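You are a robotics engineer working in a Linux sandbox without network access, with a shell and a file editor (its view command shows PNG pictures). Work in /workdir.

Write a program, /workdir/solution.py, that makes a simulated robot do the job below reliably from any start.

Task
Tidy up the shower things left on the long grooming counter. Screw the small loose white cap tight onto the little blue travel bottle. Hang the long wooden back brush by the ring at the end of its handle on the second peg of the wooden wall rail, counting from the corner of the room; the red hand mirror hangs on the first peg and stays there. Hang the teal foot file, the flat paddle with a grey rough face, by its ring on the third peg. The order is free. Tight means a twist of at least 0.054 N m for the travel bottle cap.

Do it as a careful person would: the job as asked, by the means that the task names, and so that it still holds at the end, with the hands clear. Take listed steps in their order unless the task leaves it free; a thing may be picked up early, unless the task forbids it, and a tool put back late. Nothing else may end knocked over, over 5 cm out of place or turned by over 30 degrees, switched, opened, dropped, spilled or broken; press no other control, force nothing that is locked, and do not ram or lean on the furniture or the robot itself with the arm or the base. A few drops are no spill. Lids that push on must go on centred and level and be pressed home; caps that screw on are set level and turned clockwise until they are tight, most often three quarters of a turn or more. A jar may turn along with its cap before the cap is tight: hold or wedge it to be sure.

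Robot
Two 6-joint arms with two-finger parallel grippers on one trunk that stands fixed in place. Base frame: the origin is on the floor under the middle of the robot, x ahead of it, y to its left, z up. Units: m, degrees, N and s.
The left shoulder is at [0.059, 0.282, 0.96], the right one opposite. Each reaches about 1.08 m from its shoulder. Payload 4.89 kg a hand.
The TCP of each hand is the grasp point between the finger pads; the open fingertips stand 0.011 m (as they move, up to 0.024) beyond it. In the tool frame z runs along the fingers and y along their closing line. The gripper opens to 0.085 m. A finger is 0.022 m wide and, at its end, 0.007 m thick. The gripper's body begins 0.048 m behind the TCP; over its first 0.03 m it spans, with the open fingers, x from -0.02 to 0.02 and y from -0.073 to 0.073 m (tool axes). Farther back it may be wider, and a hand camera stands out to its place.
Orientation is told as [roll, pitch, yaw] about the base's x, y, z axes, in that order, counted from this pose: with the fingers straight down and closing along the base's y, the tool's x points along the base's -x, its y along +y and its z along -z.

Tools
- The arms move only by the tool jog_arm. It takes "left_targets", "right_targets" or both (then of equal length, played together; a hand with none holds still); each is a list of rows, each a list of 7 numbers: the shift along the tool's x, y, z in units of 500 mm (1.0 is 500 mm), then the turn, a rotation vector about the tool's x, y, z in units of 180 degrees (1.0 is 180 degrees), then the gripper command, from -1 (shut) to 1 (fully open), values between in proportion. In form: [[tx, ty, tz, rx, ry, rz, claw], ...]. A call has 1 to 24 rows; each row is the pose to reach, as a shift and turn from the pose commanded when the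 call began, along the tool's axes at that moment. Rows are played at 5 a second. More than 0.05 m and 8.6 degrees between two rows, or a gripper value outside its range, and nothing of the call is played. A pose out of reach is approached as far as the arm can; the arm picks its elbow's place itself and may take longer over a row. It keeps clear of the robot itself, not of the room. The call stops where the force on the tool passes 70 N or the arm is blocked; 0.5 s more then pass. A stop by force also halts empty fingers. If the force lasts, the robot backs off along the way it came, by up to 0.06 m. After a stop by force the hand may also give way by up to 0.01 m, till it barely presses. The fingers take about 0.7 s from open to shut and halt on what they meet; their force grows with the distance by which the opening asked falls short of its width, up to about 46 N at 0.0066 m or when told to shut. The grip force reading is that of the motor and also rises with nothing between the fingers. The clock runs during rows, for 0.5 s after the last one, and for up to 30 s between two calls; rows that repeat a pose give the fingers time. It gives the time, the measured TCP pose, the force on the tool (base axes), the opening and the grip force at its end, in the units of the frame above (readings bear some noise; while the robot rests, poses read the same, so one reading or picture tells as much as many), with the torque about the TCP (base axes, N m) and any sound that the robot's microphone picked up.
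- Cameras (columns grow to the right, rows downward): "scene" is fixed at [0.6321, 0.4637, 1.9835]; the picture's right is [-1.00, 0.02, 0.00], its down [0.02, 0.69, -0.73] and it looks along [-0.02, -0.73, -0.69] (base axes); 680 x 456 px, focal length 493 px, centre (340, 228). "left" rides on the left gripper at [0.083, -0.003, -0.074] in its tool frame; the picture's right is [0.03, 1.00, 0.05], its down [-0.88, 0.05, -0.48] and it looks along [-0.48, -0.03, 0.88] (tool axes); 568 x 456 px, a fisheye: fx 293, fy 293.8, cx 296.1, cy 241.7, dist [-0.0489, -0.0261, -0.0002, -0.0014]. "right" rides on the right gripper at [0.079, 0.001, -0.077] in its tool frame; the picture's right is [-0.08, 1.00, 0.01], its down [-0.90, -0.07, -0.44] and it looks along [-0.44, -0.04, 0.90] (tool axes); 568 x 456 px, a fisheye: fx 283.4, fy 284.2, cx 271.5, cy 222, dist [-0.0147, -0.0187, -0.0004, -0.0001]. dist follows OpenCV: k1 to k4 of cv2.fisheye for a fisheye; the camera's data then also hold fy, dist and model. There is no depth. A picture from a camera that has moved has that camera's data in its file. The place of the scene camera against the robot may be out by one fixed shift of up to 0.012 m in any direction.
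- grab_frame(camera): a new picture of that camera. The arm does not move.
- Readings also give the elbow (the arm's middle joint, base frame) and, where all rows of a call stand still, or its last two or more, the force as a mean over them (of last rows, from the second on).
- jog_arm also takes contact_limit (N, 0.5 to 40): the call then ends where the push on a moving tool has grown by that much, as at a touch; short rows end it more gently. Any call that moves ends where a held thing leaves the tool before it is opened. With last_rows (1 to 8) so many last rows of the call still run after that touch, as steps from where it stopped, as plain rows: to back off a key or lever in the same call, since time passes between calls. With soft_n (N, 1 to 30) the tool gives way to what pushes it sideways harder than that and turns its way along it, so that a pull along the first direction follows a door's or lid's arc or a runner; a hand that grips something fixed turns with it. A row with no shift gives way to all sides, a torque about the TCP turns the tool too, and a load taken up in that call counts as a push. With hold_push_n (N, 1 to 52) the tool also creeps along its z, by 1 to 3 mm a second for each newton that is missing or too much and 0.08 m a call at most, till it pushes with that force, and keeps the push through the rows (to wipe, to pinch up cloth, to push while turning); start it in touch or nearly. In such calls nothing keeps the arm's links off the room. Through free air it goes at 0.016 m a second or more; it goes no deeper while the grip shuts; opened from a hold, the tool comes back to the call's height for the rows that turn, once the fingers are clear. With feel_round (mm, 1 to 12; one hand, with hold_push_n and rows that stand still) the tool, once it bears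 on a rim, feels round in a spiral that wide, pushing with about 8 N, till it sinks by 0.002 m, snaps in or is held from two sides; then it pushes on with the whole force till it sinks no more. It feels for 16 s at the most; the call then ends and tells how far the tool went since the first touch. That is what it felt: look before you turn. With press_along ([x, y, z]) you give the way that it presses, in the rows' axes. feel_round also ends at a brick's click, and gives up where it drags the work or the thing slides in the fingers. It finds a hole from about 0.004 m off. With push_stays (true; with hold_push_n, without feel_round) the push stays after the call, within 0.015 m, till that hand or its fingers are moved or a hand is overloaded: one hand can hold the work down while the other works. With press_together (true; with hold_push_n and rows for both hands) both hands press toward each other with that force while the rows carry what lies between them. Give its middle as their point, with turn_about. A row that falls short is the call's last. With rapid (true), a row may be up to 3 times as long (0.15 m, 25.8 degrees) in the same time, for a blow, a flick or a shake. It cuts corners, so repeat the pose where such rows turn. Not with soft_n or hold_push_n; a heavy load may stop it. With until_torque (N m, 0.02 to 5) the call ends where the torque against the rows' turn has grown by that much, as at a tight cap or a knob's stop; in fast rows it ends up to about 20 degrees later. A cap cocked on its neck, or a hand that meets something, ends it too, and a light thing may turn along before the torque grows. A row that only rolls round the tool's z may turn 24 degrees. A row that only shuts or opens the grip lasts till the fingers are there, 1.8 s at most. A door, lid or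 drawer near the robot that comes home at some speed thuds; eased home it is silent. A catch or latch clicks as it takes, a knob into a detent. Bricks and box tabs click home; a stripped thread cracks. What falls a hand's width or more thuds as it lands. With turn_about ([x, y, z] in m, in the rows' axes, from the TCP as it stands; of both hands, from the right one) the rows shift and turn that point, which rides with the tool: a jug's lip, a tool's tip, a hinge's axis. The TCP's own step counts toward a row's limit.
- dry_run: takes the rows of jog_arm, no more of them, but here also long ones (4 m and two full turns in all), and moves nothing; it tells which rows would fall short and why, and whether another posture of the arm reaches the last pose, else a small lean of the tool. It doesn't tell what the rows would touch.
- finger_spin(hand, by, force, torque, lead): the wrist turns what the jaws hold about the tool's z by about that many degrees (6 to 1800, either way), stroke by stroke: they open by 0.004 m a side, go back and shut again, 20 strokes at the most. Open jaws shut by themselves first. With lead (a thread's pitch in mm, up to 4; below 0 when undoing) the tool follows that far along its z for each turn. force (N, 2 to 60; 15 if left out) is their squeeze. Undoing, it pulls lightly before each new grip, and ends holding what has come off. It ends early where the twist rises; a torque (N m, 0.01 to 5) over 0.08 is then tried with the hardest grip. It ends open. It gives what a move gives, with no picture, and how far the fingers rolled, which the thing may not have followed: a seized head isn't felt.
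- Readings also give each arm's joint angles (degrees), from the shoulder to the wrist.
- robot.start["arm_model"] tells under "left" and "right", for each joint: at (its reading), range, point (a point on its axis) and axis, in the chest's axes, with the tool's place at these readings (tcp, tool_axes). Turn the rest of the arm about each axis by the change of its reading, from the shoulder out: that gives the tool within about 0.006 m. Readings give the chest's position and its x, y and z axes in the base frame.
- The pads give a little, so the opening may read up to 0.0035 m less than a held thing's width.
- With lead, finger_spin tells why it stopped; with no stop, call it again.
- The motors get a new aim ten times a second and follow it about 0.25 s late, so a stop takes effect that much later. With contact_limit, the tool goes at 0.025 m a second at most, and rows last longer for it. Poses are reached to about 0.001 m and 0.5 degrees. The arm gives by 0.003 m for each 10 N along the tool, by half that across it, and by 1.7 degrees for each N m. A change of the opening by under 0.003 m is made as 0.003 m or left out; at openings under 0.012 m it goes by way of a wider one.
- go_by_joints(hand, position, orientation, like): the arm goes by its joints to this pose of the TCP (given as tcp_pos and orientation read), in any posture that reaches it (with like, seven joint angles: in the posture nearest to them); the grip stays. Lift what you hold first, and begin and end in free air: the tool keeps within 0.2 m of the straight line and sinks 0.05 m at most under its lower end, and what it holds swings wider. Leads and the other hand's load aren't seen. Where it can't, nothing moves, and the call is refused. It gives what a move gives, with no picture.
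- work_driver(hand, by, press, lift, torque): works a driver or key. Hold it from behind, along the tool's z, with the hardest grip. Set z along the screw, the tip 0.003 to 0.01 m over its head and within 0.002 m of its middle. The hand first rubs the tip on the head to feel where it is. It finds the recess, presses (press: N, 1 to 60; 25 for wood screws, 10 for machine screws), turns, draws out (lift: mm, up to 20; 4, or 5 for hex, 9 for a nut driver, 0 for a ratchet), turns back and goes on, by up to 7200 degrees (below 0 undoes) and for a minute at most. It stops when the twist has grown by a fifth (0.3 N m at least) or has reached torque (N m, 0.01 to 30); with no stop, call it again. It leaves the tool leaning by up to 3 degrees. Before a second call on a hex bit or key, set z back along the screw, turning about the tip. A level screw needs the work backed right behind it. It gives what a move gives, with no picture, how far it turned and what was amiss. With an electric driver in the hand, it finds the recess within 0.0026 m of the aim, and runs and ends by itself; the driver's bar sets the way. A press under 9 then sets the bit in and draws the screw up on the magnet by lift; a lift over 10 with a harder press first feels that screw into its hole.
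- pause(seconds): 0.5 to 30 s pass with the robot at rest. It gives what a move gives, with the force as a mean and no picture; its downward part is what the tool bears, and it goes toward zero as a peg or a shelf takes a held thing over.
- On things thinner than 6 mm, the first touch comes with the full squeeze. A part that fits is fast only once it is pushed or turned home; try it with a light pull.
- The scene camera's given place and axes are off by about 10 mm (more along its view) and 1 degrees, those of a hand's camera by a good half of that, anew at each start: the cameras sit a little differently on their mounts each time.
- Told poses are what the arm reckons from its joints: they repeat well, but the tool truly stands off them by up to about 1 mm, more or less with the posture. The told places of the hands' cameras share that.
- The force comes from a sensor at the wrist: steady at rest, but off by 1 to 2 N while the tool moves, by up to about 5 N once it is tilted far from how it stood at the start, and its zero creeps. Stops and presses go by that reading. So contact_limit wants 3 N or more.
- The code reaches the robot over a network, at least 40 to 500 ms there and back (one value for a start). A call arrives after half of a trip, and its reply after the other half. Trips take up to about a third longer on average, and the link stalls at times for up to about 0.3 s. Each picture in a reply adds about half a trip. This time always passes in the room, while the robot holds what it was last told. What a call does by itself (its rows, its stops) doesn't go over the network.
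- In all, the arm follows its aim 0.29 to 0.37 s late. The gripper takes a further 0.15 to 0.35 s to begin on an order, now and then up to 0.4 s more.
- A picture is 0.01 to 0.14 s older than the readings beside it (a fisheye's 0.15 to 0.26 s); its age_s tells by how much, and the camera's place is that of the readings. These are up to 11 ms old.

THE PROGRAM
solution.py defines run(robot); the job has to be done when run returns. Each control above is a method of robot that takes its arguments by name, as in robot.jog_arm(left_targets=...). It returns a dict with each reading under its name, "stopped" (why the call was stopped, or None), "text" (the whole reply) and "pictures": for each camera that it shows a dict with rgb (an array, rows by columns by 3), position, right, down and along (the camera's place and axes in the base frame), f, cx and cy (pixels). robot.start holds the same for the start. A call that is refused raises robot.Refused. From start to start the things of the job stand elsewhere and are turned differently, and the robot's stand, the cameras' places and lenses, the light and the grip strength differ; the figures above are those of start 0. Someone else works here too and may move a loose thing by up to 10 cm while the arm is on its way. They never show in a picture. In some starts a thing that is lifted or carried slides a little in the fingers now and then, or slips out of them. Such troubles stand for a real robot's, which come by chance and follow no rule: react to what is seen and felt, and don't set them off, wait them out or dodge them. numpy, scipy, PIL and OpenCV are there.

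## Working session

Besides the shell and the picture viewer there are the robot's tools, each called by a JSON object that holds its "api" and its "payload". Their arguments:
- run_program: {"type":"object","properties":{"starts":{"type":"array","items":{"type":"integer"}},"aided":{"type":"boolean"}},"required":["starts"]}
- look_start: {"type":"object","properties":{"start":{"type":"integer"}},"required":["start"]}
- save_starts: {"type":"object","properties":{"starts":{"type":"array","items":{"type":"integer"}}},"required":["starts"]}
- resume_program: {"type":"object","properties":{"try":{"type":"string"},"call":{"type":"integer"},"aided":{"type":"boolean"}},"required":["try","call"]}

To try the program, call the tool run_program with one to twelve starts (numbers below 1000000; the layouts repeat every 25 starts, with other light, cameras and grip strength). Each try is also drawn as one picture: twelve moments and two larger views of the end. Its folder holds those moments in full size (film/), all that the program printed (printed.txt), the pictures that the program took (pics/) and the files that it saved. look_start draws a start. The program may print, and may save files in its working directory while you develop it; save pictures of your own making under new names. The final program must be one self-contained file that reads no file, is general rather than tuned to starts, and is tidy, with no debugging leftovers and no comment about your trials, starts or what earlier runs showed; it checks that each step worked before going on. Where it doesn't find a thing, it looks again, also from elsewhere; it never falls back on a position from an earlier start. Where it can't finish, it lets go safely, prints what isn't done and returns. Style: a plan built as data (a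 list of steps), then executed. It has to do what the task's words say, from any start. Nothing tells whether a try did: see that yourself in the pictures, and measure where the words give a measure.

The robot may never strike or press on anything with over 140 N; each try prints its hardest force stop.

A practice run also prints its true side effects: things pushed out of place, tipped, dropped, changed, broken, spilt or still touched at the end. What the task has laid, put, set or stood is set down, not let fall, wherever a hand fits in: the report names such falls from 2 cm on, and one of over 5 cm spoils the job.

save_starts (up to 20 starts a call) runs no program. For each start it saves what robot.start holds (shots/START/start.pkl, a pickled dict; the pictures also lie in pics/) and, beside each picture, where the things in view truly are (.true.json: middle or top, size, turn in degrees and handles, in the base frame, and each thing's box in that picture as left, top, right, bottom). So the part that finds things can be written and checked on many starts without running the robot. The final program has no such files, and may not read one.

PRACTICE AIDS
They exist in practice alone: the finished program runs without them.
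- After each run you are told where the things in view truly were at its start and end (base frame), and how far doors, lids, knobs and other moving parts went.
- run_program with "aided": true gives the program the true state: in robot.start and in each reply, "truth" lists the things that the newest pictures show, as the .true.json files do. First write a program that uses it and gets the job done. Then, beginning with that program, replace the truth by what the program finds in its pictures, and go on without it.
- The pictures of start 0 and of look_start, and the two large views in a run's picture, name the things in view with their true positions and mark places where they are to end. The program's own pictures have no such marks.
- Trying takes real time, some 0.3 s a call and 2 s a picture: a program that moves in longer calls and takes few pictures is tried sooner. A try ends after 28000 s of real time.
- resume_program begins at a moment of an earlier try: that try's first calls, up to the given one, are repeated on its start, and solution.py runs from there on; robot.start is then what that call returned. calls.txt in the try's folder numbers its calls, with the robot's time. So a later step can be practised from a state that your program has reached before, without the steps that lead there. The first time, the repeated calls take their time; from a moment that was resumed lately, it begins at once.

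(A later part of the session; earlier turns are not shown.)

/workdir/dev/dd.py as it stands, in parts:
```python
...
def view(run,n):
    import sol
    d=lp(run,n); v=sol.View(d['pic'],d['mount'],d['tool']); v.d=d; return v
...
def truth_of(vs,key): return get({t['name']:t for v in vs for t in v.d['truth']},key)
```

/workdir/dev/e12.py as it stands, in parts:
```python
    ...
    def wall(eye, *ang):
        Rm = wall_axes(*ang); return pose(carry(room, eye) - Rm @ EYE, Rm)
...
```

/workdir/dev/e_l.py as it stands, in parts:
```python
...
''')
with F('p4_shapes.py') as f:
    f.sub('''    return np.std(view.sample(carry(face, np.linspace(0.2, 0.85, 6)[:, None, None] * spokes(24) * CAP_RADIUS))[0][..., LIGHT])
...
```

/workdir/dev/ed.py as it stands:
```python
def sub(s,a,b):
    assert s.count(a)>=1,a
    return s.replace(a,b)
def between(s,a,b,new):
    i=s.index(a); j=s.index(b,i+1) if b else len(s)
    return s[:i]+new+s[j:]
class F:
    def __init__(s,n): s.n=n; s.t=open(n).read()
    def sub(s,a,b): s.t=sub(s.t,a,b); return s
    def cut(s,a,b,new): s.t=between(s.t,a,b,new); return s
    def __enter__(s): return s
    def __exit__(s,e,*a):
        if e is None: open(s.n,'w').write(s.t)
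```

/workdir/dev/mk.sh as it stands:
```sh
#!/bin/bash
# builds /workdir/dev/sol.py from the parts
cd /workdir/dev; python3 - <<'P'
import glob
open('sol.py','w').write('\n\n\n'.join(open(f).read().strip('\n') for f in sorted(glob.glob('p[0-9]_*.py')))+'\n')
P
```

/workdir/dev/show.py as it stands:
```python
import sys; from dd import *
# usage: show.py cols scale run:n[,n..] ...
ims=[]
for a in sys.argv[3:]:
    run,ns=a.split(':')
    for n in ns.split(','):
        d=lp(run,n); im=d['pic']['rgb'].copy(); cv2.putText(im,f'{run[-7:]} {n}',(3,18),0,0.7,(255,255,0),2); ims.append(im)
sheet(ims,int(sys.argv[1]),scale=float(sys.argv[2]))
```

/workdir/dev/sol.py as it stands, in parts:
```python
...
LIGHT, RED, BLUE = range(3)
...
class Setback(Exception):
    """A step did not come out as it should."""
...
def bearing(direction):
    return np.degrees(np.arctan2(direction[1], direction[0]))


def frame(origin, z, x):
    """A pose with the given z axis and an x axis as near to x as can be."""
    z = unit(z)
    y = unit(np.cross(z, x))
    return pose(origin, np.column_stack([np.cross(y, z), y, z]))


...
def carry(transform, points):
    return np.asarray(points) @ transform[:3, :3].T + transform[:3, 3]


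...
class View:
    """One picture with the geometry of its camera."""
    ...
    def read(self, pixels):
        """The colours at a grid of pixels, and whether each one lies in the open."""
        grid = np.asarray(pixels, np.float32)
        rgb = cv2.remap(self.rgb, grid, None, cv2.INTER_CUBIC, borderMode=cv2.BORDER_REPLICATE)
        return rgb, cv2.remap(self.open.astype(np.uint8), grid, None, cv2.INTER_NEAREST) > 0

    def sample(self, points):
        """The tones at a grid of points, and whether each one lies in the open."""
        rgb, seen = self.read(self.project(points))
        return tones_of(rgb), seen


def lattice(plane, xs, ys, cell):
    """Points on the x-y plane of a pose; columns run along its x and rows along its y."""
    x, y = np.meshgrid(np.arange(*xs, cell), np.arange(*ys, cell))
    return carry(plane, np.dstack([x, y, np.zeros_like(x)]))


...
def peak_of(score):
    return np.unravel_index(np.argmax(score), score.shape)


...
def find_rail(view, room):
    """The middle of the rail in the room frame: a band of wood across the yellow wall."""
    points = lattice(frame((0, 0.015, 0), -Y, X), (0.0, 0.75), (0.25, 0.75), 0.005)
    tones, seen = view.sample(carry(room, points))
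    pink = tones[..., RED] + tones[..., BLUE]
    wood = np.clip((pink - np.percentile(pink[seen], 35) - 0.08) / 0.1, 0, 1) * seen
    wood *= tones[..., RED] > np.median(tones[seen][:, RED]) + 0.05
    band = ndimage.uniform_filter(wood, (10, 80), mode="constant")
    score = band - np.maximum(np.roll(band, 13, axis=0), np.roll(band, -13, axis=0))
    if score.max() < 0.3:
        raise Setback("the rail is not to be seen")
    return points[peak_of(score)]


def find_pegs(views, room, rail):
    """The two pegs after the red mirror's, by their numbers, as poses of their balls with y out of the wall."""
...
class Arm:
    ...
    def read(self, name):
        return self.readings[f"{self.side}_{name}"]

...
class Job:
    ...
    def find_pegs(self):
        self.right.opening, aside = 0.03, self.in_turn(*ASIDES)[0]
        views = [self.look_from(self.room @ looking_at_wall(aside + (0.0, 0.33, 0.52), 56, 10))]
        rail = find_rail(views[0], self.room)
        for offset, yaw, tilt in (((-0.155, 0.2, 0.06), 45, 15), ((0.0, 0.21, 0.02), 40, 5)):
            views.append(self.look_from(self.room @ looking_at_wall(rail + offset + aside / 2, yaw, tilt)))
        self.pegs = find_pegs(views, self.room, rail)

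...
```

{"api": "run_program", "payload": {"starts": [51,54,58,60,61,63,75,76,77,78,80,81], "aided": true}}

```text
start 51: the program ran to its end; ended at 413 s after 213 calls; force stops 0; side effects: none; picture: runs/028_start51/film.png
truly, at the start (base frame, m): travel shampoo bottle middle [0.618, -0.284, 0.908], turned 146.0 degrees; back brush middle [0.807, -0.26, 0.88], turned -90.0 degrees; second peg top [0.934, -0.544, 1.352], turned 179.0 degrees; pumice foot file middle [0.708, -0.304, 0.872], turned -78.0 degrees; third peg top [0.824, -0.542, 1.352], turned 179.0 degrees
truly, at the end (base frame, m): travel shampoo bottle middle [0.616, -0.285, 0.908], turned 144.0 degrees; back brush middle [0.932, -0.549, 1.191], turned -174.0 degrees; second peg top [0.934, -0.544, 1.352], turned 179.0 degrees; pumice foot file middle [0.825, -0.539, 1.258], turned -1.0 degrees; third peg top [0.824, -0.542, 1.352], turned 179.0 degrees; hand mirror middle [1.044, -0.547, 1.254], turned 145.0 degrees; travel bottle cap middle [0.616, -0.285, 0.946], turned 118.0 degrees; curling iron clamp middle [0.908, -0.393, 0.906], turned to -0.0 degrees (shut 0.0, open 22.0); curling iron switch middle [0.905, -0.504, 0.902], slid to 0.0 (shut 0.0, open 0.012); curling iron middle [0.907, -0.405, 0.884], turned -91.0 degrees; rechargeable battery middle [0.971, -0.335, 0.893], turned -133.0 degrees; rechargeable battery middle [0.968, -0.289, 0.893], turned -111.0 degrees
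truly, parts that move: curling iron clamp turns from 0 (shut) to 22 (open) degrees: -0 at the start, -0 to -0 on the way, -0 at the end; right counter top drawer slides from 0 (shut) to 504 (open) mm: 81.1 at the start, 81.1 to 81.1 on the way, 81.1 at the end; curling iron switch slides from 0 (shut) to 12 (open) mm: 0 at the start, 0 to 0 on the way, 0 at the end; battery tester test button slides from 0 (shut) to 3 (open) mm: -0 at the start, -0 to -0 on the way, -0 at the end; nail lamp start button slides from 0 (shut) to 3 (open) mm: -0 at the start, -0 to -0 on the way, -0 at the end; electric toothbrush power button slides from 0 (shut) to 3 (open) mm: -0 at the start, -0 to -0 on the way, -0 at the end
All done.

start 54: the program ran to its end; ended at 468 s after 247 calls; force stops 0; side effects: none; picture: runs/028_start54/film.png
truly, at the start (base frame, m): travel shampoo bottle middle [0.842, -0.257, 0.898], turned -164.0 degrees; back brush middle [0.758, -0.287, 0.87], turned -82.0 degrees; second peg top [0.896, -0.566, 1.341], turned 180.0 degrees; pumice foot file middle [0.653, -0.32, 0.862], turned -87.0 degrees; third peg top [0.786, -0.566, 1.341], turned 180.0 degrees
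truly, at the end (base frame, m): travel shampoo bottle middle [0.842, -0.257, 0.898], turned -167.0 degrees; back brush middle [0.758, -0.287, 0.87], turned -82.0 degrees; second peg top [0.896, -0.566, 1.341], turned 180.0 degrees; pumice foot file middle [0.653, -0.32, 0.862], turned -87.0 degrees; third peg top [0.786, -0.566, 1.341], turned 180.0 degrees; travel bottle cap middle [0.842, -0.257, 0.936], turned 118.0 degrees; gel nail tip stand middle [0.963, -0.258, 0.873], turned 0.0 degrees; gel nail tip stand middle [0.963, -0.222, 0.873], turned 0.0 degrees; rechargeable battery middle [0.973, -0.321, 0.883], turned -90.0 degrees; curling iron clamp middle [0.867, -0.415, 0.896], turned to -0.0 degrees (shut 0.0, open 22.0); gel nail tip stand middle [0.963, -0.186, 0.873], turned 0.0 degrees; rechargeable battery middle [0.972, -0.351, 0.883], turned -90.0 degrees; rechargeable battery middle [0.972, -0.381, 0.883], turned -90.0 degrees; sponge middle [0.868, -0.071, 0.873]; curling iron middle [0.867, -0.427, 0.873], turned -90.0 degrees; nail lamp start button middle [1.067, -0.366, 0.956], slid to -0.0 (shut 0.0, open 0.003)
truly, parts that move: curling iron clamp turns from 0 (shut) to 22 (open) degrees: -0 at the start, -0 to -0 on the way, -0 at the end; battery tester test button slides from 0 (shut) to 3 (open) mm: -0 at the start, -0 to -0 on the way, -0 at the end; curling iron switch slides from 0 (shut) to 12 (open) mm: 0 at the start, 0 to 0 on the way, 0 at the end; right counter top drawer slides from 0 (shut) to 504 (open) mm: 0 at the start, 0 to 0 on the way, 0 at the end; nail lamp start button slides from 0 (shut) to 3 (open) mm: -0 at the start, -0 to -0 on the way, -0 at the end; electric toothbrush power button slides from 0 (shut) to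 3 (open) mm: -0 at the start, -0 to -0 on the way, -0 at the end
find the pegs: the rail is not to be seen
find the pegs: the rail is not to be seen
find the pegs: the rail is not to be seen
find the pegs: the rail is not to be seen
find the pegs: the rail is not to be seen
find the pegs: the rail is not to be seen
find the pegs: the rail is not to be seen
find the pegs: the rail is not to be seen
find the pegs: the rail is not to be seen
find the pegs: the rail is not to be seen
find the pegs: the rail is not to be seen
find the pegs: the rail is not to be seen
find the pegs: the rail is not to be seen
find the pegs: the rail is not to be seen
find the pegs: the rail is not to be seen
find the pegs: the rail is not to be seen
Not done: find the pegs, hang the back brush, hang the foot file, see that the back brush still hangs, see that the foot file still hangs

start 58: the program ran to its end; ended at 687 s after 384 calls; force stops 0; side effects: none; picture: runs/028_start58/film.png
truly, at the start (base frame, m): travel shampoo bottle middle [0.652, 0.213, 0.902], turned 9.0 degrees; back brush middle [0.847, -0.149, 0.874], turned -94.0 degrees; second peg top [1.01, -0.4, 1.345], turned -173.0 degrees; pumice foot file middle [0.755, -0.162, 0.866], turned -76.0 degrees; third peg top [0.901, -0.413, 1.345], turned -173.0 degrees
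truly, at the end (base frame, m): travel shampoo bottle middle [0.652, 0.213, 0.902], turned 9.0 degrees; back brush middle [1.008, -0.394, 1.185], turned -51.0 degrees; second peg top [1.01, -0.4, 1.345], turned -173.0 degrees; pumice foot file middle [0.9, -0.409, 1.252], turned 8.0 degrees; third peg top [0.901, -0.413, 1.345], turned -173.0 degrees; hand mirror middle [1.119, -0.387, 1.248], turned 153.0 degrees; curling iron clamp middle [0.98, -0.246, 0.9], turned to -0.0 degrees (shut 0.0, open 22.0); curling iron switch middle [0.99, -0.357, 0.895], slid to 0.0 (shut 0.0, open 0.012); curling iron middle [0.982, -0.259, 0.877], turned -85.0 degrees; travel bottle cap middle [0.652, 0.213, 0.94], turned 151.0 degrees
truly, parts that move: curling iron clamp turns from 0 (shut) to 22 (open) degrees: -0 at the start, -0 to -0 on the way, -0 at the end; curling iron switch slides from 0 (shut) to 12 (open) mm: 0 at the start, 0 to 0 on the way, 0 at the end; right counter top drawer slides from 0 (shut) to 504 (open) mm: 73.9 at the start, 73.9 to 73.9 on the way, 73.9 at the end; battery tester test button slides from 0 (shut) to 3 (open) mm: -0 at the start, -0 to -0 on the way, -0 at the end; nail lamp start button slides from 0 (shut) to 3 (open) mm: -0 at the start, -0 to -0 on the way, -0 at the end; electric toothbrush power button slides from 0 (shut) to 3 (open) mm: -0 at the start, -0 to -0 on the way, -0 at the end; sensor soap dispenser lid turns from 0 (shut) to 100 (open) degrees: -0 at the start, -0 to -0 on the way, -0 at the end
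hang the foot file: stopped in row 5 (right hand): the held thing left the tool; the commanded pose is now the measured one
hang the foot file: the fingers met something beside the foot file
hang the foot file: the fingers met something beside the foot file
All done.

start 60: the program ran to its end; ended at 384 s after 211 calls; force stops 0; side effects: none; picture: runs/028_start60/film.png
truly, at the start (base frame, m): travel shampoo bottle middle [0.679, -0.208, 0.905], turned 104.0 degrees; back brush middle [0.729, -0.401, 0.877], turned -84.0 degrees; second peg top [0.825, -0.679, 1.348], turned 174.0 degrees; pumice foot file middle [0.606, -0.348, 0.869], turned -111.0 degrees; third peg top [0.716, -0.667, 1.348], turned 174.0 degrees
truly, at the end (base frame, m): travel shampoo bottle middle [0.679, -0.208, 0.905], turned 103.0 degrees; back brush middle [0.828, -0.673, 1.188], turned -57.0 degrees; second peg top [0.825, -0.679, 1.348], turned 174.0 degrees; pumice foot file middle [0.716, -0.662, 1.255], turned -159.0 degrees; third peg top [0.716, -0.667, 1.348], turned 174.0 degrees; hand mirror middle [0.935, -0.691, 1.251], turned 140.0 degrees; curling iron clamp middle [0.813, -0.526, 0.903], turned to -0.0 degrees (shut 0.0, open 22.0); curling iron switch middle [0.801, -0.636, 0.898], slid to 0.0 (shut 0.0, open 0.012); curling iron middle [0.812, -0.538, 0.88], turned -96.0 degrees; travel bottle cap middle [0.679, -0.208, 0.943], turned 122.0 degrees
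truly, parts that move: curling iron clamp turns from 0 (shut) to 22 (open) degrees: -0 at the start, -0 to -0 on the way, -0 at the end; curling iron switch slides from 0 (shut) to 12 (open) mm: 0 at the start, 0 to 0 on the way, 0 at the end; battery tester test button slides from 0 (shut) to 3 (open) mm: -0 at the start, -0 to -0 on the way, -0 at the end; right counter top drawer slides from 0 (shut) to 504 (open) mm: 0 at the start, 0 to 0 on the way, 0 at the end; nail lamp start button slides from 0 (shut) to 3 (open) mm: -0 at the start, -0 to -0 on the way, -0 at the end; electric toothbrush power button slides from 0 (shut) to 3 (open) mm: -0 at the start, -0 to -0 on the way, -0 at the end
All done.

start 61: the program ran to its end; ended at 515 s after 291 calls; force stops 0; side effects: none; picture: runs/028_start61/film.png
truly, at the start (base frame, m): travel shampoo bottle middle [0.852, -0.189, 0.907], turned -3.0 degrees; back brush middle [0.743, -0.314, 0.879], turned -102.0 degrees; second peg top [0.841, -0.601, 1.35], turned 173.0 degrees; pumice foot file middle [0.564, -0.354, 0.871], turned -104.0 degrees; third peg top [0.731, -0.588, 1.35], turned 173.0 degrees
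truly, at the end (base frame, m): travel shampoo bottle middle [0.853, -0.189, 0.907], turned -2.0 degrees; back brush middle [0.839, -0.608, 1.189], turned 178.0 degrees; second peg top [0.841, -0.601, 1.35], turned 173.0 degrees; pumice foot file middle [0.729, -0.604, 1.256], turned 173.0 degrees; third peg top [0.731, -0.588, 1.35], turned 173.0 degrees; hand mirror middle [0.95, -0.615, 1.252], turned 139.0 degrees; curling iron clamp middle [0.83, -0.448, 0.905], turned to -0.0 degrees (shut 0.0, open 22.0); curling iron switch middle [0.817, -0.558, 0.9], slid to 0.0 (shut 0.0, open 0.012); curling iron middle [0.828, -0.46, 0.882], turned -97.0 degrees; travel bottle cap middle [0.853, -0.189, 0.944], turned 119.0 degrees
truly, parts that move: curling iron clamp turns from 0 (shut) to 22 (open) degrees: -0 at the start, -0 to -0 on the way, -0 at the end; right counter top drawer slides from 0 (shut) to 504 (open) mm: 0 at the start, 0 to 0 on the way, 0 at the end; curling iron switch slides from 0 (shut) to 12 (open) mm: 0 at the start, 0 to 0 on the way, 0 at the end; battery tester test button slides from 0 (shut) to 3 (open) mm: -0 at the start, -0 to -0 on the way, -0 at the end; nail lamp start button slides from 0 (shut) to 3 (open) mm: -0 at the start, -0 to -0 on the way, -0 at the end; electric toothbrush power button slides from 0 (shut) to 3 (open) mm: -0 at the start, -0 to -0 on the way, -0 at the end; sensor soap dispenser lid turns from 0 (shut) to 100 (open) degrees: -0 at the start, -0 to -0 on the way, -0 at the end
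hang the foot file: stopped in row 9 (right hand): the held thing left the tool; the commanded pose is now the measured one
hang the foot file: stopped in row 16 (right hand): the held thing left the tool; the commanded pose is now the measured one
hang the foot file: stopped in row 8 (right hand): the held thing left the tool; the commanded pose is now the measured one
All done.

start 63: the program ran to its end; ended at 506 s after 236 calls; force stops 0; side effects: none; picture: runs/028_start63/film.png
truly, at the start (base frame, m): travel shampoo bottle middle [0.85, -0.088, 0.897], turned -46.0 degrees; back brush middle [0.879, -0.38, 0.869], turned -95.0 degrees; second peg top [1.014, -0.645, 1.34], turned -177.0 degrees; pumice foot file middle [0.728, -0.415, 0.861], turned -60.0 degrees; third peg top [0.904, -0.649, 1.34], turned -177.0 degrees
truly, at the end (base frame, m): travel shampoo bottle middle [0.849, -0.089, 0.897], turned -48.0 degrees; back brush middle [1.015, -0.634, 1.18], turned -15.0 degrees; second peg top [1.014, -0.645, 1.34], turned -177.0 degrees; pumice foot file middle [0.904, -0.647, 1.247], turned -177.0 degrees; third peg top [0.904, -0.649, 1.34], turned -177.0 degrees; hand mirror middle [1.124, -0.64, 1.243], turned 149.0 degrees; curling iron clamp middle [0.979, -0.495, 0.895], turned to -0.0 degrees (shut 0.0, open 22.0); curling iron switch middle [0.984, -0.606, 0.89], slid to 0.0 (shut 0.0, open 0.012); curling iron middle [0.979, -0.507, 0.872], turned -87.0 degrees
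truly, parts that move: curling iron clamp turns from 0 (shut) to 22 (open) degrees: -0 at the start, -0 to -0 on the way, -0 at the end; curling iron switch slides from 0 (shut) to 12 (open) mm: 0 at the start, 0 to 0 on the way, 0 at the end; right counter top drawer slides from 0 (shut) to 504 (open) mm: 0 at the start, 0 to 0 on the way, 0 at the end; battery tester test button slides from 0 (shut) to 3 (open) mm: -0 at the start, -0 to -0 on the way, -0 at the end; nail lamp start button slides from 0 (shut) to 3 (open) mm: -0 at the start, -0 to -0 on the way, -0 at the end; electric toothbrush power button slides from 0 (shut) to 3 (open) mm: -0 at the start, -0 to -0 on the way, -0 at the end; sensor soap dispenser lid turns from 0 (shut) to 100 (open) degrees: -0 at the start, -0 to -0 on the way, -0 at the end
hang the foot file: stopped in row 5 (right hand): the held thing left the tool; the commanded pose is now the measured one
All done.

start 75: the program ran to its end; ended at 462 s after 256 calls; force stops 0; side effects: none; picture: runs/028_start75/film.png
truly, at the start (base frame, m): travel shampoo bottle middle [0.861, -0.082, 0.898], turned 27.0 degrees; back brush middle [0.865, -0.389, 0.87], turned -89.0 degrees; second peg top [0.962, -0.683, 1.342], turned 176.0 degrees; pumice foot file middle [0.697, -0.367, 0.862], turned -105.0 degrees; third peg top [0.852, -0.674, 1.342], turned 176.0 degrees
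truly, at the end (base frame, m): travel shampoo bottle middle [0.862, -0.082, 0.898], turned 24.0 degrees; back brush middle [0.964, -0.678, 1.181], turned -65.0 degrees; second peg top [0.962, -0.683, 1.342], turned 176.0 degrees; pumice foot file middle [0.854, -0.672, 1.248], turned -2.0 degrees; third peg top [0.852, -0.674, 1.342], turned 176.0 degrees; hand mirror middle [1.072, -0.692, 1.244], turned 142.0 degrees; curling iron clamp middle [0.945, -0.53, 0.896], turned to -0.0 degrees (shut 0.0, open 22.0); curling iron middle [0.944, -0.542, 0.873], turned -94.0 degrees
truly, parts that move: curling iron clamp turns from 0 (shut) to 22 (open) degrees: -0 at the start, -0 to -0 on the way, -0 at the end; curling iron switch slides from 0 (shut) to 12 (open) mm: 0 at the start, 0 to 0 on the way, 0 at the end; right counter top drawer slides from 0 (shut) to 504 (open) mm: 0 at the start, 0 to 0 on the way, 0 at the end; battery tester test button slides from 0 (shut) to 3 (open) mm: -0 at the start, -0 to -0 on the way, -0 at the end; nail lamp start button slides from 0 (shut) to 3 (open) mm: -0 at the start, -0 to -0 on the way, -0 at the end; electric toothbrush power button slides from 0 (shut) to 3 (open) mm: -0 at the start, -0 to -0 on the way, -0 at the end; sensor soap dispenser lid turns from 0 (shut) to 100 (open) degrees: -0 at the start, -0 to -0 on the way, -0 at the end
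find the pegs: the rail is not to be seen
hang the foot file: stopped in row 8 (right hand): the held thing left the tool; the commanded pose is now the measured one
All done.

start 76: the program ran to its end; ended at 368 s after 209 calls; force stops 0; side effects: none; picture: runs/028_start76/film.png
truly, at the start (base frame, m): travel shampoo bottle middle [0.618, -0.284, 0.908], turned 146.0 degrees; back brush middle [0.807, -0.26, 0.88], turned -90.0 degrees; second peg top [0.934, -0.544, 1.352], turned 179.0 degrees; pumice foot file middle [0.708, -0.304, 0.872], turned -78.0 degrees; third peg top [0.824, -0.542, 1.352], turned 179.0 degrees
truly, at the end (base frame, m): travel shampoo bottle middle [0.618, -0.284, 0.908], turned 144.0 degrees; back brush middle [0.935, -0.53, 1.191], turned -4.0 degrees; second peg top [0.934, -0.544, 1.352], turned 179.0 degrees; pumice foot file middle [0.822, -0.549, 1.258], turned 179.0 degrees; third peg top [0.824, -0.542, 1.352], turned 179.0 degrees; hand mirror middle [1.044, -0.547, 1.254], turned 145.0 degrees; travel bottle cap middle [0.618, -0.284, 0.946], turned 120.0 degrees; curling iron clamp middle [0.908, -0.393, 0.906], turned to -0.0 degrees (shut 0.0, open 22.0); curling iron switch middle [0.905, -0.504, 0.902], slid to 0.0 (shut 0.0, open 0.012); curling iron middle [0.907, -0.405, 0.884], turned -91.0 degrees; rechargeable battery middle [0.971, -0.335, 0.893], turned -133.0 degrees; rechargeable battery middle [0.968, -0.289, 0.893], turned -111.0 degrees
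truly, parts that move: curling iron clamp turns from 0 (shut) to 22 (open) degrees: -0 at the start, -0 to -0 on the way, -0 at the end; curling iron switch slides from 0 (shut) to 12 (open) mm: 0 at the start, 0 to 0 on the way, 0 at the end; right counter top drawer slides from 0 (shut) to 504 (open) mm: 81.1 at the start, 81.1 to 81.1 on the way, 81.1 at the end; battery tester test button slides from 0 (shut) to 3 (open) mm: -0 at the start, -0 to -0 on the way, -0 at the end; nail lamp start button slides from 0 (shut) to 3 (open) mm: -0 at the start, -0 to -0 on the way, -0 at the end; electric toothbrush power button slides from 0 (shut) to 3 (open) mm: -0 at the start, -0 to -0 on the way, -0 at the end
All done.

start 77: the program ran to its end; ended at 461 s after 211 calls; force stops 0; side effects: none; picture: runs/028_start77/film.png
truly, at the start (base frame, m): travel shampoo bottle middle [0.409, -0.428, 0.908], turned 112.0 degrees; back brush middle [0.399, -0.705, 0.88], turned -143.0 degrees; second peg top [0.321, -0.991, 1.351], turned 140.0 degrees; pumice foot file middle [0.321, -0.645, 0.872], turned -143.0 degrees; third peg top [0.236, -0.921, 1.351], turned 140.0 degrees
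truly, at the end (base frame, m): travel shampoo bottle middle [0.405, -0.427, 0.908], turned 111.0 degrees; back brush middle [0.335, -0.975, 1.191], turned -54.0 degrees; second peg top [0.321, -0.991, 1.351], turned 140.0 degrees; pumice foot file middle [0.237, -0.922, 1.258], turned -48.0 degrees; third peg top [0.236, -0.921, 1.351], turned 140.0 degrees; hand mirror middle [0.405, -1.062, 1.254], turned 106.0 degrees; curling iron clamp middle [0.395, -0.857, 0.906], turned to -0.0 degrees (shut 0.0, open 22.0); curling iron switch middle [0.324, -0.942, 0.901], slid to 0.0 (shut 0.0, open 0.012); curling iron middle [0.387, -0.866, 0.883], turned -130.0 degrees
truly, parts that move: curling iron clamp turns from 0 (shut) to 22 (open) degrees: -0 at the start, -0 to -0 on the way, -0 at the end; curling iron switch slides from 0 (shut) to 12 (open) mm: 0 at the start, 0 to 0 on the way, 0 at the end; right counter top drawer slides from 0 (shut) to 504 (open) mm: 0 at the start, 0 to 0 on the way, 0 at the end; battery tester test button slides from 0 (shut) to 3 (open) mm: -0 at the start, -0 to -0 on the way, -0 at the end; nail lamp start button slides from 0 (shut) to 3 (open) mm: -0 at the start, -0 to -0 on the way, -0 at the end; sensor soap dispenser lid turns from 0 (shut) to 100 (open) degrees: -0 at the start, -0 to -0 on the way, -0 at the end; electric toothbrush power button slides from 0 (shut) to 3 (open) mm: -0 at the start, -0 to -0 on the way, -0 at the end
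All done.

start 78: the program ran to its end; ended at 503 s after 268 calls; force stops 0; side effects: none; picture: runs/028_start78/film.png
truly, at the start (base frame, m): travel shampoo bottle middle [0.91, -0.099, 0.906], turned 174.0 degrees; back brush middle [0.83, -0.227, 0.878], turned -92.0 degrees; second peg top [0.978, -0.481, 1.349], turned -176.0 degrees; pumice foot file middle [0.719, -0.247, 0.87], turned -96.0 degrees; third peg top [0.868, -0.488, 1.349], turned -176.0 degrees
truly, at the end (base frame, m): travel shampoo bottle middle [0.91, -0.1, 0.906], turned 174.0 degrees; back brush middle [0.978, -0.474, 1.189], turned -48.0 degrees; second peg top [0.978, -0.481, 1.349], turned -176.0 degrees; pumice foot file middle [0.869, -0.486, 1.256], turned -14.0 degrees; third peg top [0.868, -0.488, 1.349], turned -176.0 degrees; hand mirror middle [1.088, -0.474, 1.252], turned 150.0 degrees; curling iron clamp middle [0.939, -0.332, 0.904], turned to -0.0 degrees (shut 0.0, open 22.0); travel bottle cap middle [0.91, -0.1, 0.944], turned 90.0 degrees; curling iron middle [0.94, -0.344, 0.881], turned -86.0 degrees; rechargeable battery middle [0.996, -0.272, 0.891], turned -97.0 degrees; rechargeable battery middle [1.01, -0.31, 0.891], turned -61.0 degrees
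truly, parts that move: curling iron clamp turns from 0 (shut) to 22 (open) degrees: -0 at the start, -0 to -0 on the way, -0 at the end; right counter top drawer slides from 0 (shut) to 504 (open) mm: 45 at the start, 45 to 45 on the way, 45 at the end; curling iron switch slides from 0 (shut) to 12 (open) mm: 0 at the start, 0 to 0 on the way, 0 at the end; battery tester test button slides from 0 (shut) to 3 (open) mm: -0 at the start, -0 to -0 on the way, -0 at the end; nail lamp start button slides from 0 (shut) to 3 (open) mm: -0 at the start, -0 to -0 on the way, -0 at the end; electric toothbrush power button slides from 0 (shut) to 3 (open) mm: -0 at the start, -0 to -0 on the way, -0 at the end
All done.

start 80: the program ran to its end; ended at 331 s after 189 calls; force stops 0; side effects: none; picture: runs/028_start80/film.png
truly, at the start (base frame, m): travel shampoo bottle middle [0.695, -0.186, 0.901], turned 20.0 degrees; back brush middle [0.88, -0.268, 0.873], turned -98.0 degrees; second peg top [1.024, -0.53, 1.344], turned -178.0 degrees; pumice foot file middle [0.75, -0.281, 0.865], turned -140.0 degrees; third peg top [0.914, -0.535, 1.344], turned -178.0 degrees
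truly, at the end (base frame, m): travel shampoo bottle middle [0.696, -0.185, 0.901], turned 19.0 degrees; back brush middle [0.88, -0.268, 0.873], turned -98.0 degrees; second peg top [1.024, -0.53, 1.344], turned -178.0 degrees; pumice foot file middle [0.75, -0.281, 0.865], turned -140.0 degrees; third peg top [0.914, -0.535, 1.344], turned -178.0 degrees; travel bottle cap middle [0.696, -0.185, 0.938], turned 156.0 degrees; sponge middle [0.974, -0.037, 0.875]; curling iron clamp middle [0.989, -0.381, 0.899], turned to -0.0 degrees (shut 0.0, open 22.0); curling iron middle [0.989, -0.393, 0.876], turned -88.0 degrees; gel nail tip stand middle [1.076, -0.184, 0.876], turned 2.0 degrees; gel nail tip stand middle [1.074, -0.148, 0.876], turned 2.0 degrees; gel nail tip stand middle [1.077, -0.22, 0.876], turned 2.0 degrees; rechargeable battery middle [1.09, -0.282, 0.885], turned -88.0 degrees; toothbrush middle [1.027, 0.04, 0.868], turned -90.0 degrees; rechargeable battery middle [1.091, -0.312, 0.885], turned -88.0 degrees; curling iron switch middle [0.993, -0.492, 0.894], slid to 0.0 (shut 0.0, open 0.012)
truly, parts that move: curling iron clamp turns from 0 (shut) to 22 (open) degrees: -0 at the start, -0 to -0 on the way, -0 at the end; curling iron switch slides from 0 (shut) to 12 (open) mm: 0 at the start, 0 to 0 on the way, 0 at the end; right counter top drawer slides from 0 (shut) to 504 (open) mm: 0 at the start, 0 to 0 on the way, 0 at the end; battery tester test button slides from 0 (shut) to 3 (open) mm: -0 at the start, -0 to -0 on the way, -0 at the end; nail lamp start button slides from 0 (shut) to 3 (open) mm: -0 at the start, -0 to -0 on the way, -0 at the end; electric toothbrush power button slides from 0 (shut) to 3 (open) mm: -0 at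 the start, -0 to -0 on the way, -0 at the end
find the pegs: the rail is not to be seen
find the pegs: the rail is not to be seen
find the pegs: the rail is not to be seen
find the pegs: the rail is not to be seen
find the pegs: the rail is not to be seen
find the pegs: the rail is not to be seen
find the pegs: the rail is not to be seen
find the pegs: the rail is not to be seen
find the pegs: the rail is not to be seen
find the pegs: the rail is not to be seen
find the pegs: the rail is not to be seen
find the pegs: the rail is not to be seen
find the pegs: the rail is not to be seen
find the pegs: the rail is not to be seen
find the pegs: the rail is not to be seen
find the pegs: the rail is not to be seen
Not done: find the pegs, hang the back brush, hang the foot file, see that the back brush still hangs, see that the foot file still hangs

start 81: the program ran to its end; ended at 455 s after 263 calls; force stops 0; side effects: none; picture: runs/028_start81/film.png
truly, at the start (base frame, m): travel shampoo bottle middle [0.602, -0.308, 0.892], turned 85.0 degrees; back brush middle [0.764, -0.351, 0.864], turned -98.0 degrees; second peg top [0.858, -0.627, 1.335], turned 174.0 degrees; pumice foot file middle [0.667, -0.369, 0.856], turned -84.0 degrees; third peg top [0.749, -0.616, 1.335], turned 174.0 degrees
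truly, at the end (base frame, m): travel shampoo bottle middle [0.602, -0.309, 0.892], turned 84.0 degrees; back brush middle [0.86, -0.641, 1.175], turned -63.0 degrees; second peg top [0.858, -0.627, 1.335], turned 174.0 degrees; pumice foot file middle [0.749, -0.616, 1.242], turned 174.0 degrees; third peg top [0.749, -0.616, 1.335], turned 174.0 degrees; hand mirror middle [0.968, -0.638, 1.238], turned 140.0 degrees; travel bottle cap middle [0.602, -0.309, 0.929], turned 108.0 degrees; curling iron clamp middle [0.845, -0.474, 0.89], turned to -0.0 degrees (shut 0.0, open 22.0); curling iron switch middle [0.834, -0.584, 0.885], slid to 0.0 (shut 0.0, open 0.012); curling iron middle [0.843, -0.486, 0.867], turned -96.0 degrees; lipstick middle [1.132, -0.455, 1.4], turned -79.0 degrees
truly, parts that move: curling iron clamp turns from 0 (shut) to 22 (open) degrees: -0 at the start, -0 to -0 on the way, -0 at the end; curling iron switch slides from 0 (shut) to 12 (open) mm: 0 at the start, 0 to 0 on the way, 0 at the end; right counter top drawer slides from 0 (shut) to 504 (open) mm: 0 at the start, 0 to 0 on the way, 0 at the end; battery tester test button slides from 0 (shut) to 3 (open) mm: -0 at the start, -0 to -0 on the way, -0 at the end; nail lamp start button slides from 0 (shut) to 3 (open) mm: -0 at the start, -0 to -0 on the way, -0 at the end; electric toothbrush power button slides from 0 (shut) to 3 (open) mm: -0 at the start, -0 to -0 on the way, -0 at the end; sensor soap dispenser lid turns from 0 (shut) to 100 (open) degrees: -0 at the start, -0 to -0 on the way, -0 at the end
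hang the foot file: the fingers missed the foot file
hang the foot file: stopped in row 3 (right hand): the held thing left the tool; the commanded pose is now the measured one
All done.
```

```bash
cd /workdir/dev; for s in 54 80 75 76; do grep -m1 "PIC find_pegs" ../runs/028_start$s/log.txt; done; python3 show.py 4 0.6 $(for s in 54 80 75 76; do echo 028_start$s:$(grep -m1 "PIC find_pegs" ../runs/028_start$s/log.txt | cut -d' ' -f1); done)
```

```text
53 PIC find_pegs
53 PIC find_pegs
53 PIC find_pegs
53 PIC find_pegs
```

View /workdir/pics/z.png

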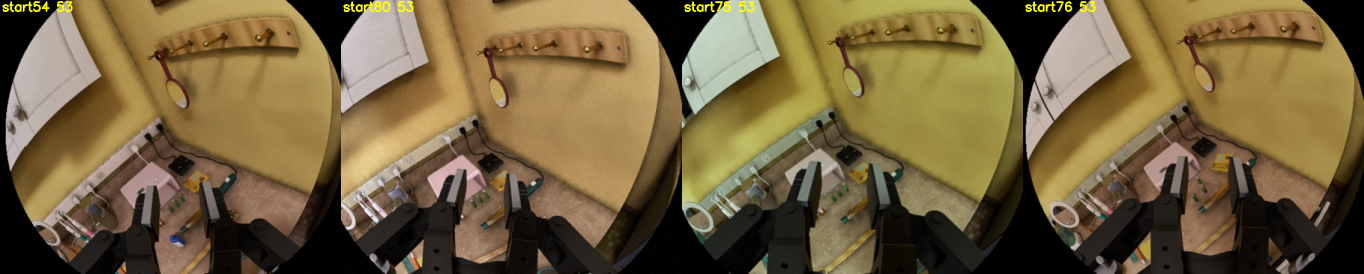

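```bash
cd /workdir/dev; cat > ds.py <<'E'
import glob,re,dd
def runs(since=20):
    out={}
    for f in sorted(glob.glob('/workdir/runs/0*_start*/log.txt')):
        r=f.split('/')[-2]
        if int(r[:3])>=since and 'PIC find_pegs' in open(f).read(): out[int(r.split('start')[1])]=r
    return dict(sorted(out.items()))
def pics(run,pattern):
    return [int(n) for n in re.findall(r'^(\d+) PIC '+pattern,open(f'/workdir/runs/{run}/log.txt').read(),re.M)]
E
cat > t46.py <<'E'
import ds,dd,numpy as np
from sol import *
np.set_printoptions(precision=2,suppress=True,linewidth=200)
R=ds.runs(); print(len(R)); rows=[]
for s,run in R.items():
    v=dd.view(run,ds.pics(run,'find_pegs')[0]); room=v.d['room']
    P=lattice(frame((0,0.015,0),-Y,X),(0,0.75),(0.25,0.75),0.005); T,seen=v.sample(carry(room,P))
    def m(z0,z1): k=seen&(P[...,0]>0.1)&(P[...,0]<0.4)&(P[...,2]>z0)&(P[...,2]<z1); return np.median(T[k],axis=0)
    rail=m(0.46,0.5); rows.append([s,*(rail-m(0.53,0.57)),*(rail-m(0.39,0.43)),*m(0.39,0.43)])
rows=np.array(rows); print(rows[np.argsort(rows[:,2])][:8]); print(rows.mean(0)); print(rows.std(0)); print(rows.min(0)); print(rows.max(0))
E
python3 t46.py
```

```text
48
[[28.   -0.3   0.12 -0.04 -0.24  0.08  0.02  5.09  0.19 -0.41]
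 [ 7.   -0.24  0.12 -0.01 -0.19  0.11  0.02  5.12  0.02 -0.47]
 [30.   -0.37  0.14 -0.04 -0.24  0.11  0.02  5.14  0.14 -0.52]
 [50.   -0.32  0.14  0.09 -0.21  0.1   0.12  4.83  0.28 -0.65]
 [11.   -0.36  0.15  0.08 -0.23  0.11  0.12  4.94  0.2  -0.55]
 [ 5.   -0.39  0.15  0.04 -0.28  0.12  0.06  4.7   0.22 -0.47]
 [80.   -0.41  0.15 -0.09 -0.26  0.11 -0.05  4.95  0.2  -0.43]
 [29.   -0.44  0.15 -0.04 -0.33  0.12 -0.01  4.98  0.13 -0.63]]
[37.29 -0.36  0.17  0.   -0.25  0.14  0.04  4.96  0.14 -0.54]
[24.78  0.05  0.02  0.06  0.04  0.02  0.06  0.12  0.06  0.07]
[ 0.   -0.47  0.12 -0.14 -0.35  0.08 -0.11  4.66 -0.01 -0.69]
[81.   -0.24  0.25  0.1  -0.16  0.18  0.15  5.2   0.28 -0.39]
```

```bash
cd /workdir/dev; python3 - <<'E'
from ed import F
with F('p4_shapes.py') as f:
    f.cut('''    """The middle of the rail in the room frame''','''        raise Setback("the rail is not''','''    """The middle of the rail in the room frame: a band across the wall that is redder and darker than the wall."""
    points = lattice(frame((0, 0.015, 0), -Y, X), (0.0, 0.75), (0.25, 0.75), 0.005)
    tones, seen = view.sample(carry(room, points))
    wood = tones[..., RED] - 0.3 * tones[..., LIGHT]
    band = ndimage.uniform_filter(np.clip(wood - np.median(wood[seen]), -0.1, 0.25) * seen, (10, 80), mode="constant")
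    score = band - np.maximum(np.roll(band, 13, axis=0), np.roll(band, -13, axis=0))
    if score.max() < 0.06:
''')
E
./mk.sh
cat > t47.py <<'E'
# margins of rail / peg / room finders over all recorded starts
import ds,dd,numpy as np,sol,sys,re
from sol import *
from multiprocessing import Pool
np.set_printoptions(precision=2,suppress=True,linewidth=200)
def locs(f,*a):
    got={}
    def tr(fr,ev,arg):
        if fr.f_code is f.__code__:
            if ev=='return': got.update(fr.f_locals)
            return tr
    sys.settrace(tr)
    try: r=f(*a)
    except Setback as e: r=None
    sys.settrace(None); return r,got
def one(it):
    s,run=it
    ns=ds.pics(run,'find_pegs'); v=dd.view(run,ns[0]); room=v.d['room']
    rail,g=locs(find_rail,v,room); sc=g['score']; pk=peak_of(sc); second=np.delete(sc,np.s_[max(pk[0]-10,0):pk[0]+10],0).max()
    vs=[dd.view(run,n) for n in ns[-3:]]; sup=[]; f0=sol.fit
    def f1(*a,**k): r=f0(*a,**k); sup.append(r.support); return r
    sol.fit=f1; pegs,h=locs(find_pegs,vs,room,rail); sol.fit=f0
    sup=sorted(np.reshape(sup,(-1,3)).max(1))[::-1]+[0]
    err=max(np.linalg.norm(pegs[k][:3,3]-vs[0].d['room']@[0,0,0,0] [:3] if 0 else pegs[k][:3,3]-dd.lp(run,ds.pics(run,'')[-1])['pegs'][k][:3,3]) for k in (2,3))*1000 if pegs and dd.lp(run,ds.pics(run,'')[-1])['pegs'] else -1
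    rods=sorted(h['rods'][h['peaks']])[::-1]+[0,0] if 'peaks' in h else [0,0]
    c=[dd.lp(run,n) for n in ds.pics(run,'find_counter')[:2]]; c=[View(d['pic'],np.zeros(6),d['tool']) for d in c]
    yaw=bearing(room[:3,0]); _,k=locs(find_room,c,room[2,3],[yaw-1.5,yaw,yaw+1.5])
    return [s,sc.max(),second,rail[0],rail[2],h['red'].max(),rods[1],sup[1],sup[2],err,k['best'][0]]
rows=np.array(Pool(2).map(one,[i for i in ds.runs().items() if i[0] not in (54,80)]))
print('s rail second a z red rod2 sup2 sup3 err room'); print(rows.min(0)); print(np.median(rows,axis=0)); print(rows.max(0)); print(rows[rows.argmin(0),0])
for s in (54,80,75):
    run=f'028_start{s}'; v=dd.view(run,53); r,g=locs(find_rail,v,v.d['room']); print(s,r,g['score'].max())
E
python3 t47.py
```

```text
s rail second a z red rod2 sup2 sup3 err room
[0.   0.19 0.01 0.24 0.46 0.95 0.33 0.74 0.   0.   0.38]
[33.5   0.22  0.02  0.28  0.47  1.    0.6   0.86  0.64  0.    0.74]
[81.    0.25  0.11  0.33  0.47  1.    0.81  0.91  0.89 15.12  0.92]
[ 0.  7. 58. 27.  8.  6.  8.  0.  8.  1. 55.]
54 [0.29 0.01 0.47] 0.22432172
80 [0.27 0.01 0.47] 0.19730613
75 [0.28 0.01 0.47] 0.21191919
```

```bash
cd /workdir/dev; sed -i 's/if score.max() < 0.06:/if score.max() < 0.1:/' p4_shapes.py; ./mk.sh; cat > t48.py <<'E'
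import ds,dd,numpy as np,sol,sys,re
from sol import *
from multiprocessing import Pool
np.set_printoptions(precision=2,suppress=True,linewidth=200)
def one(it):
    s,run=it
    ns=ds.pics(run,'find_pegs'); vs=[dd.view(run,n) for n in ns[-3:]]; room=vs[0].d['room']
    rail=find_rail(vs[0],room); fits=[]; f0=sol.fit
    def f1(*a,**k): r=f0(*a,**k); fits.append(r); return r
    sol.fit=f1; pegs=find_pegs(vs,room,rail); sol.fit=f0
    T=[dd.truth_of(vs,k) for k in ('second peg','third peg')]
    E=np.array([(pegs[n][:3,3]-t.get('centre',t.get('top')))@pegs[2][:3,:3] for n,t in zip((2,3),T)])*1000
    return s,E,[[(int(((r.point-pegs[2][:3,3])@room[:3,0])*1000),int(((r.point-pegs[2][:3,3])@room[:3,1])*1000),round(float(r.support),2)) for r in fits[i:i+3]] for i in range(0,len(fits),3)]
R=Pool(2).map(one,[i for i in ds.runs().items() if i[0] not in (54,80)])
E=np.array([r[1] for r in R]); med=np.median(E,axis=(0,1)); print(med,(E-med).std((0,1)))
for s,e,f in R:
    if np.abs(e-med).max()>2.5 or min(max(x[2] for x in g) for g in f[:2])<0.8 or any(max(x[2] for x in g)>0.75 for g in f[2:]): print(s,(e-med).round(1).tolist(),f)
E
python3 t48.py
```

```text
[-0.32 32.99 -2.63] [0.85 1.73 0.93]
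0 [[0.5, -1.1, -1.9], [1.8, -2.9, -2.4]] [[(-1, -15, 0.71), (7, -12, 0.76), (0, 0, 0.93)], [(-108, -22, 0.65), (-107, -18, 0.65), (-107, -5, 0.74)], [(-216, -38, 0.63), (-216, -37, 0.62), (-217, -21, 0.56)]]
1 [[0.4, 1.0, -0.4], [0.0, 1.2, -0.3]] [[(-8, -7, 0.5), (5, -15, 0.75), (0, 0, 0.88)], [(-107, -19, 0.78), (-108, -18, 0.7), (-110, 0, 0.88)], [(-218, -36, 0.54), (-218, -32, 0.56), (-220, -2, 0.82)]]
2 [[0.1, -0.4, 0.9], [-0.0, -0.7, 0.8]] [[(-3, -16, 0.67), (3, -12, 0.67), (0, 0, 0.89)], [(-107, -24, 0.58), (-107, -17, 0.66), (-110, -2, 0.86)], [(-218, -35, 0.49), (-218, -34, 0.55), (-220, -4, 0.88)]]
5 [[0.1, -1.5, -0.6], [-1.4, 0.5, 0.3]] [[(-3, -10, 0.69), (2, -11, 0.74), (0, 0, 0.85)], [(-110, -14, 0.67), (-109, -14, 0.72), (-111, 0, 0.91)], [(-218, -30, 0.58), (-219, -29, 0.61), (-221, -2, 0.87)]]
6 [[0.4, -2.6, 0.6], [-0.6, -1.2, 1.0]] [[(-4, -13, 0.55), (5, -12, 0.76), (0, 0, 0.86)], [(-108, -21, 0.61), (-109, -13, 0.7), (-110, 0, 0.9)], [(-216, -39, 0.48), (-218, -31, 0.48), (-218, -17, 0.4)]]
7 [[-0.0, -3.0, -0.2], [-0.2, -2.3, -0.4]] [[(-7, -11, 0.55), (-4, -6, 0.56), (0, 0, 0.88)], [(-108, -25, 0.73), (-108, -15, 0.66), (-110, 0, 0.93)], [(-218, -49, 0.55), (-219, -30, 0.58), (-220, -19, 0.43)]]
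10 [[1.2, 1.2, 0.2], [2.8, -1.6, -0.6]] [[(-1, -15, 0.72), (0, -10, 0.78), (0, 0, 0.94)], [(-107, -19, 0.6), (-106, -16, 0.63), (-107, -2, 0.75)], [(-217, -31, 0.56), (-217, -31, 0.61), (-217, -17, 0.5)]]
13 [[-0.1, -1.0, -0.3], [0.5, -2.0, -0.8]] [[(3, -22, 0.58), (5, -14, 0.75), (0, 0, 0.82)], [(-107, -25, 0.69), (-108, -19, 0.65), (-109, -3, 0.89)], [(-222, -30, 0.67), (-222, -17, 0.59), (-221, -4, 0.91)]]
25 [[-1.4, 1.4, 2.1], [-1.4, 1.0, 2.3]] [[(-1, -14, 0.58), (10, -16, 0.76), (0, 0, 0.85)], [(-107, -25, 0.6), (-106, -19, 0.56), (-110, -2, 0.77)], [(-215, -43, 0.61), (-215, -42, 0.58), (-220, -7, 0.8)]]
26 [[-0.1, -1.3, -0.8], [-1.0, -0.1, -0.4]] [[(-8, -8, 0.6), (5, -14, 0.67), (0, 0, 0.79)], [(-108, -19, 0.66), (-109, -16, 0.67), (-110, 0, 0.95)], [(-218, -53, 0.57), (-218, -43, 0.54), (-219, -30, 0.52)]]
29 [[2.0, -13.4, -3.3], [-3.5, 0.0, -1.6]] [[(-7, 0, 0.55), (0, 0, 0.8), (-4, 14, 0.79)], [(-114, -2, 0.64), (-111, -6, 0.61), (-114, 11, 0.93)], [(-220, -30, 0.58), (-220, -27, 0.61), (-220, -1, 0.64)]]
32 [[0.4, -1.0, -1.2], [0.2, -0.1, -1.3]] [[(2, -15, 0.75), (6, -13, 0.83), (0, 0, 0.89)], [(-109, -18, 0.58), (-111, -10, 0.68), (-110, 0, 0.86)], [(-217, -31, 0.6), (-217, -29, 0.61), (-220, -1, 0.84)]]
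33 [[-0.3, 0.9, 0.6], [0.1, -0.3, 0.4]] [[(2, -16, 0.66), (7, -15, 0.74), (0, 0, 0.85)], [(-108, -20, 0.57), (-109, -16, 0.6), (-109, -2, 0.94)], [(-217, -38, 0.57), (-221, -27, 0.59), (-219, -5, 0.84)]]
37 [[-1.0, 0.6, 0.8], [-1.6, 1.0, 1.5]] [[(0, -15, 0.73), (4, -13, 0.66), (0, 0, 0.76)], [(-107, -22, 0.69), (-110, -14, 0.63), (-110, -1, 0.91)], [(-216, -36, 0.67), (-216, -35, 0.61), (-214, -13, 0.68)]]
50 [[0.3, -0.5, -1.1], [0.7, -1.2, -1.3]] [[(1, -12, 0.71), (1, -4, 0.78), (0, 0, 0.89)], [(-110, -19, 0.69), (-108, -14, 0.68), (-109, 0, 0.98)], [(-218, -28, 0.6), (-221, -18, 0.59), (-220, 0, 0.91)]]
53 [[-0.3, 0.1, 0.7], [-0.2, -0.0, 0.9]] [[(-5, -10, 0.58), (-7, -5, 0.64), (0, 0, 0.79)], [(-107, -24, 0.53), (-108, -15, 0.61), (-110, -1, 0.89)], [(-216, -35, 0.45), (-217, -33, 0.54), (-217, -33, 0.54)]]
55 [[-0.1, -1.3, 0.6], [-0.4, -0.3, 1.3]] [[(-3, -15, 0.55), (2, -10, 0.67), (0, 0, 0.82)], [(-110, -21, 0.55), (-109, -16, 0.6), (-110, -1, 0.94)], [(-219, -33, 0.49), (-220, -21, 0.45), (-220, -4, 0.78)]]
58 [[0.3, -1.2, 0.3], [0.7, -1.8, -0.2]] [[(-6, -9, 0.63), (9, -16, 0.77), (0, 0, 0.81)], [(-108, -15, 0.73), (-108, -15, 0.67), (-109, -2, 0.94)], [(-216, -37, 0.53), (-216, -36, 0.52), (-220, -3, 0.76)]]
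60 [[0.2, 1.0, -0.0], [0.1, 0.2, 0.4]] [[(0, -12, 0.58), (7, -15, 0.74), (0, 0, 0.87)], [(-111, -13, 0.61), (-110, -13, 0.64), (-109, 0, 0.9)], [(-216, -33, 0.57), (-216, -33, 0.58), (-219, 0, 0.83)]]
62 [[-1.1, -0.9, 0.7], [-0.9, -1.1, 1.1]] [[(0, -19, 0.73), (0, -11, 0.79), (0, 0, 0.83)], [(-106, -21, 0.66), (-109, -12, 0.65), (-110, 1, 0.82)], [(-217, -30, 0.53), (-217, -27, 0.5), (-220, 2, 0.8)]]
63 [[-0.2, 0.9, 0.2], [0.0, -0.1, 0.2]] [[(-6, -11, 0.63), (2, -12, 0.73), (0, 0, 0.87)], [(-108, -17, 0.66), (-108, -17, 0.68), (-109, -2, 0.91)], [(-217, -33, 0.36), (-218, -30, 0.43), (-219, -4, 0.88)]]
75 [[-1.2, 2.0, 2.0], [-1.0, 0.8, 3.0]] [[(-6, -12, 0.46), (-3, -10, 0.61), (0, 0, 0.87)], [(-108, -22, 0.64), (-109, -16, 0.64), (-110, 0, 0.93)], [(-215, -43, 0.66), (-217, -37, 0.64), (-217, -7, 0.6)]]
78 [[0.1, 0.3, -0.6], [-0.7, 1.3, -0.2]] [[(-4, -12, 0.55), (6, -13, 0.74), (0, 0, 0.9)], [(-110, -14, 0.69), (-111, 0, 0.85), (-111, 0, 0.89)], [(-217, -29, 0.41), (-218, -28, 0.5), (-220, -2, 0.9)]]
```

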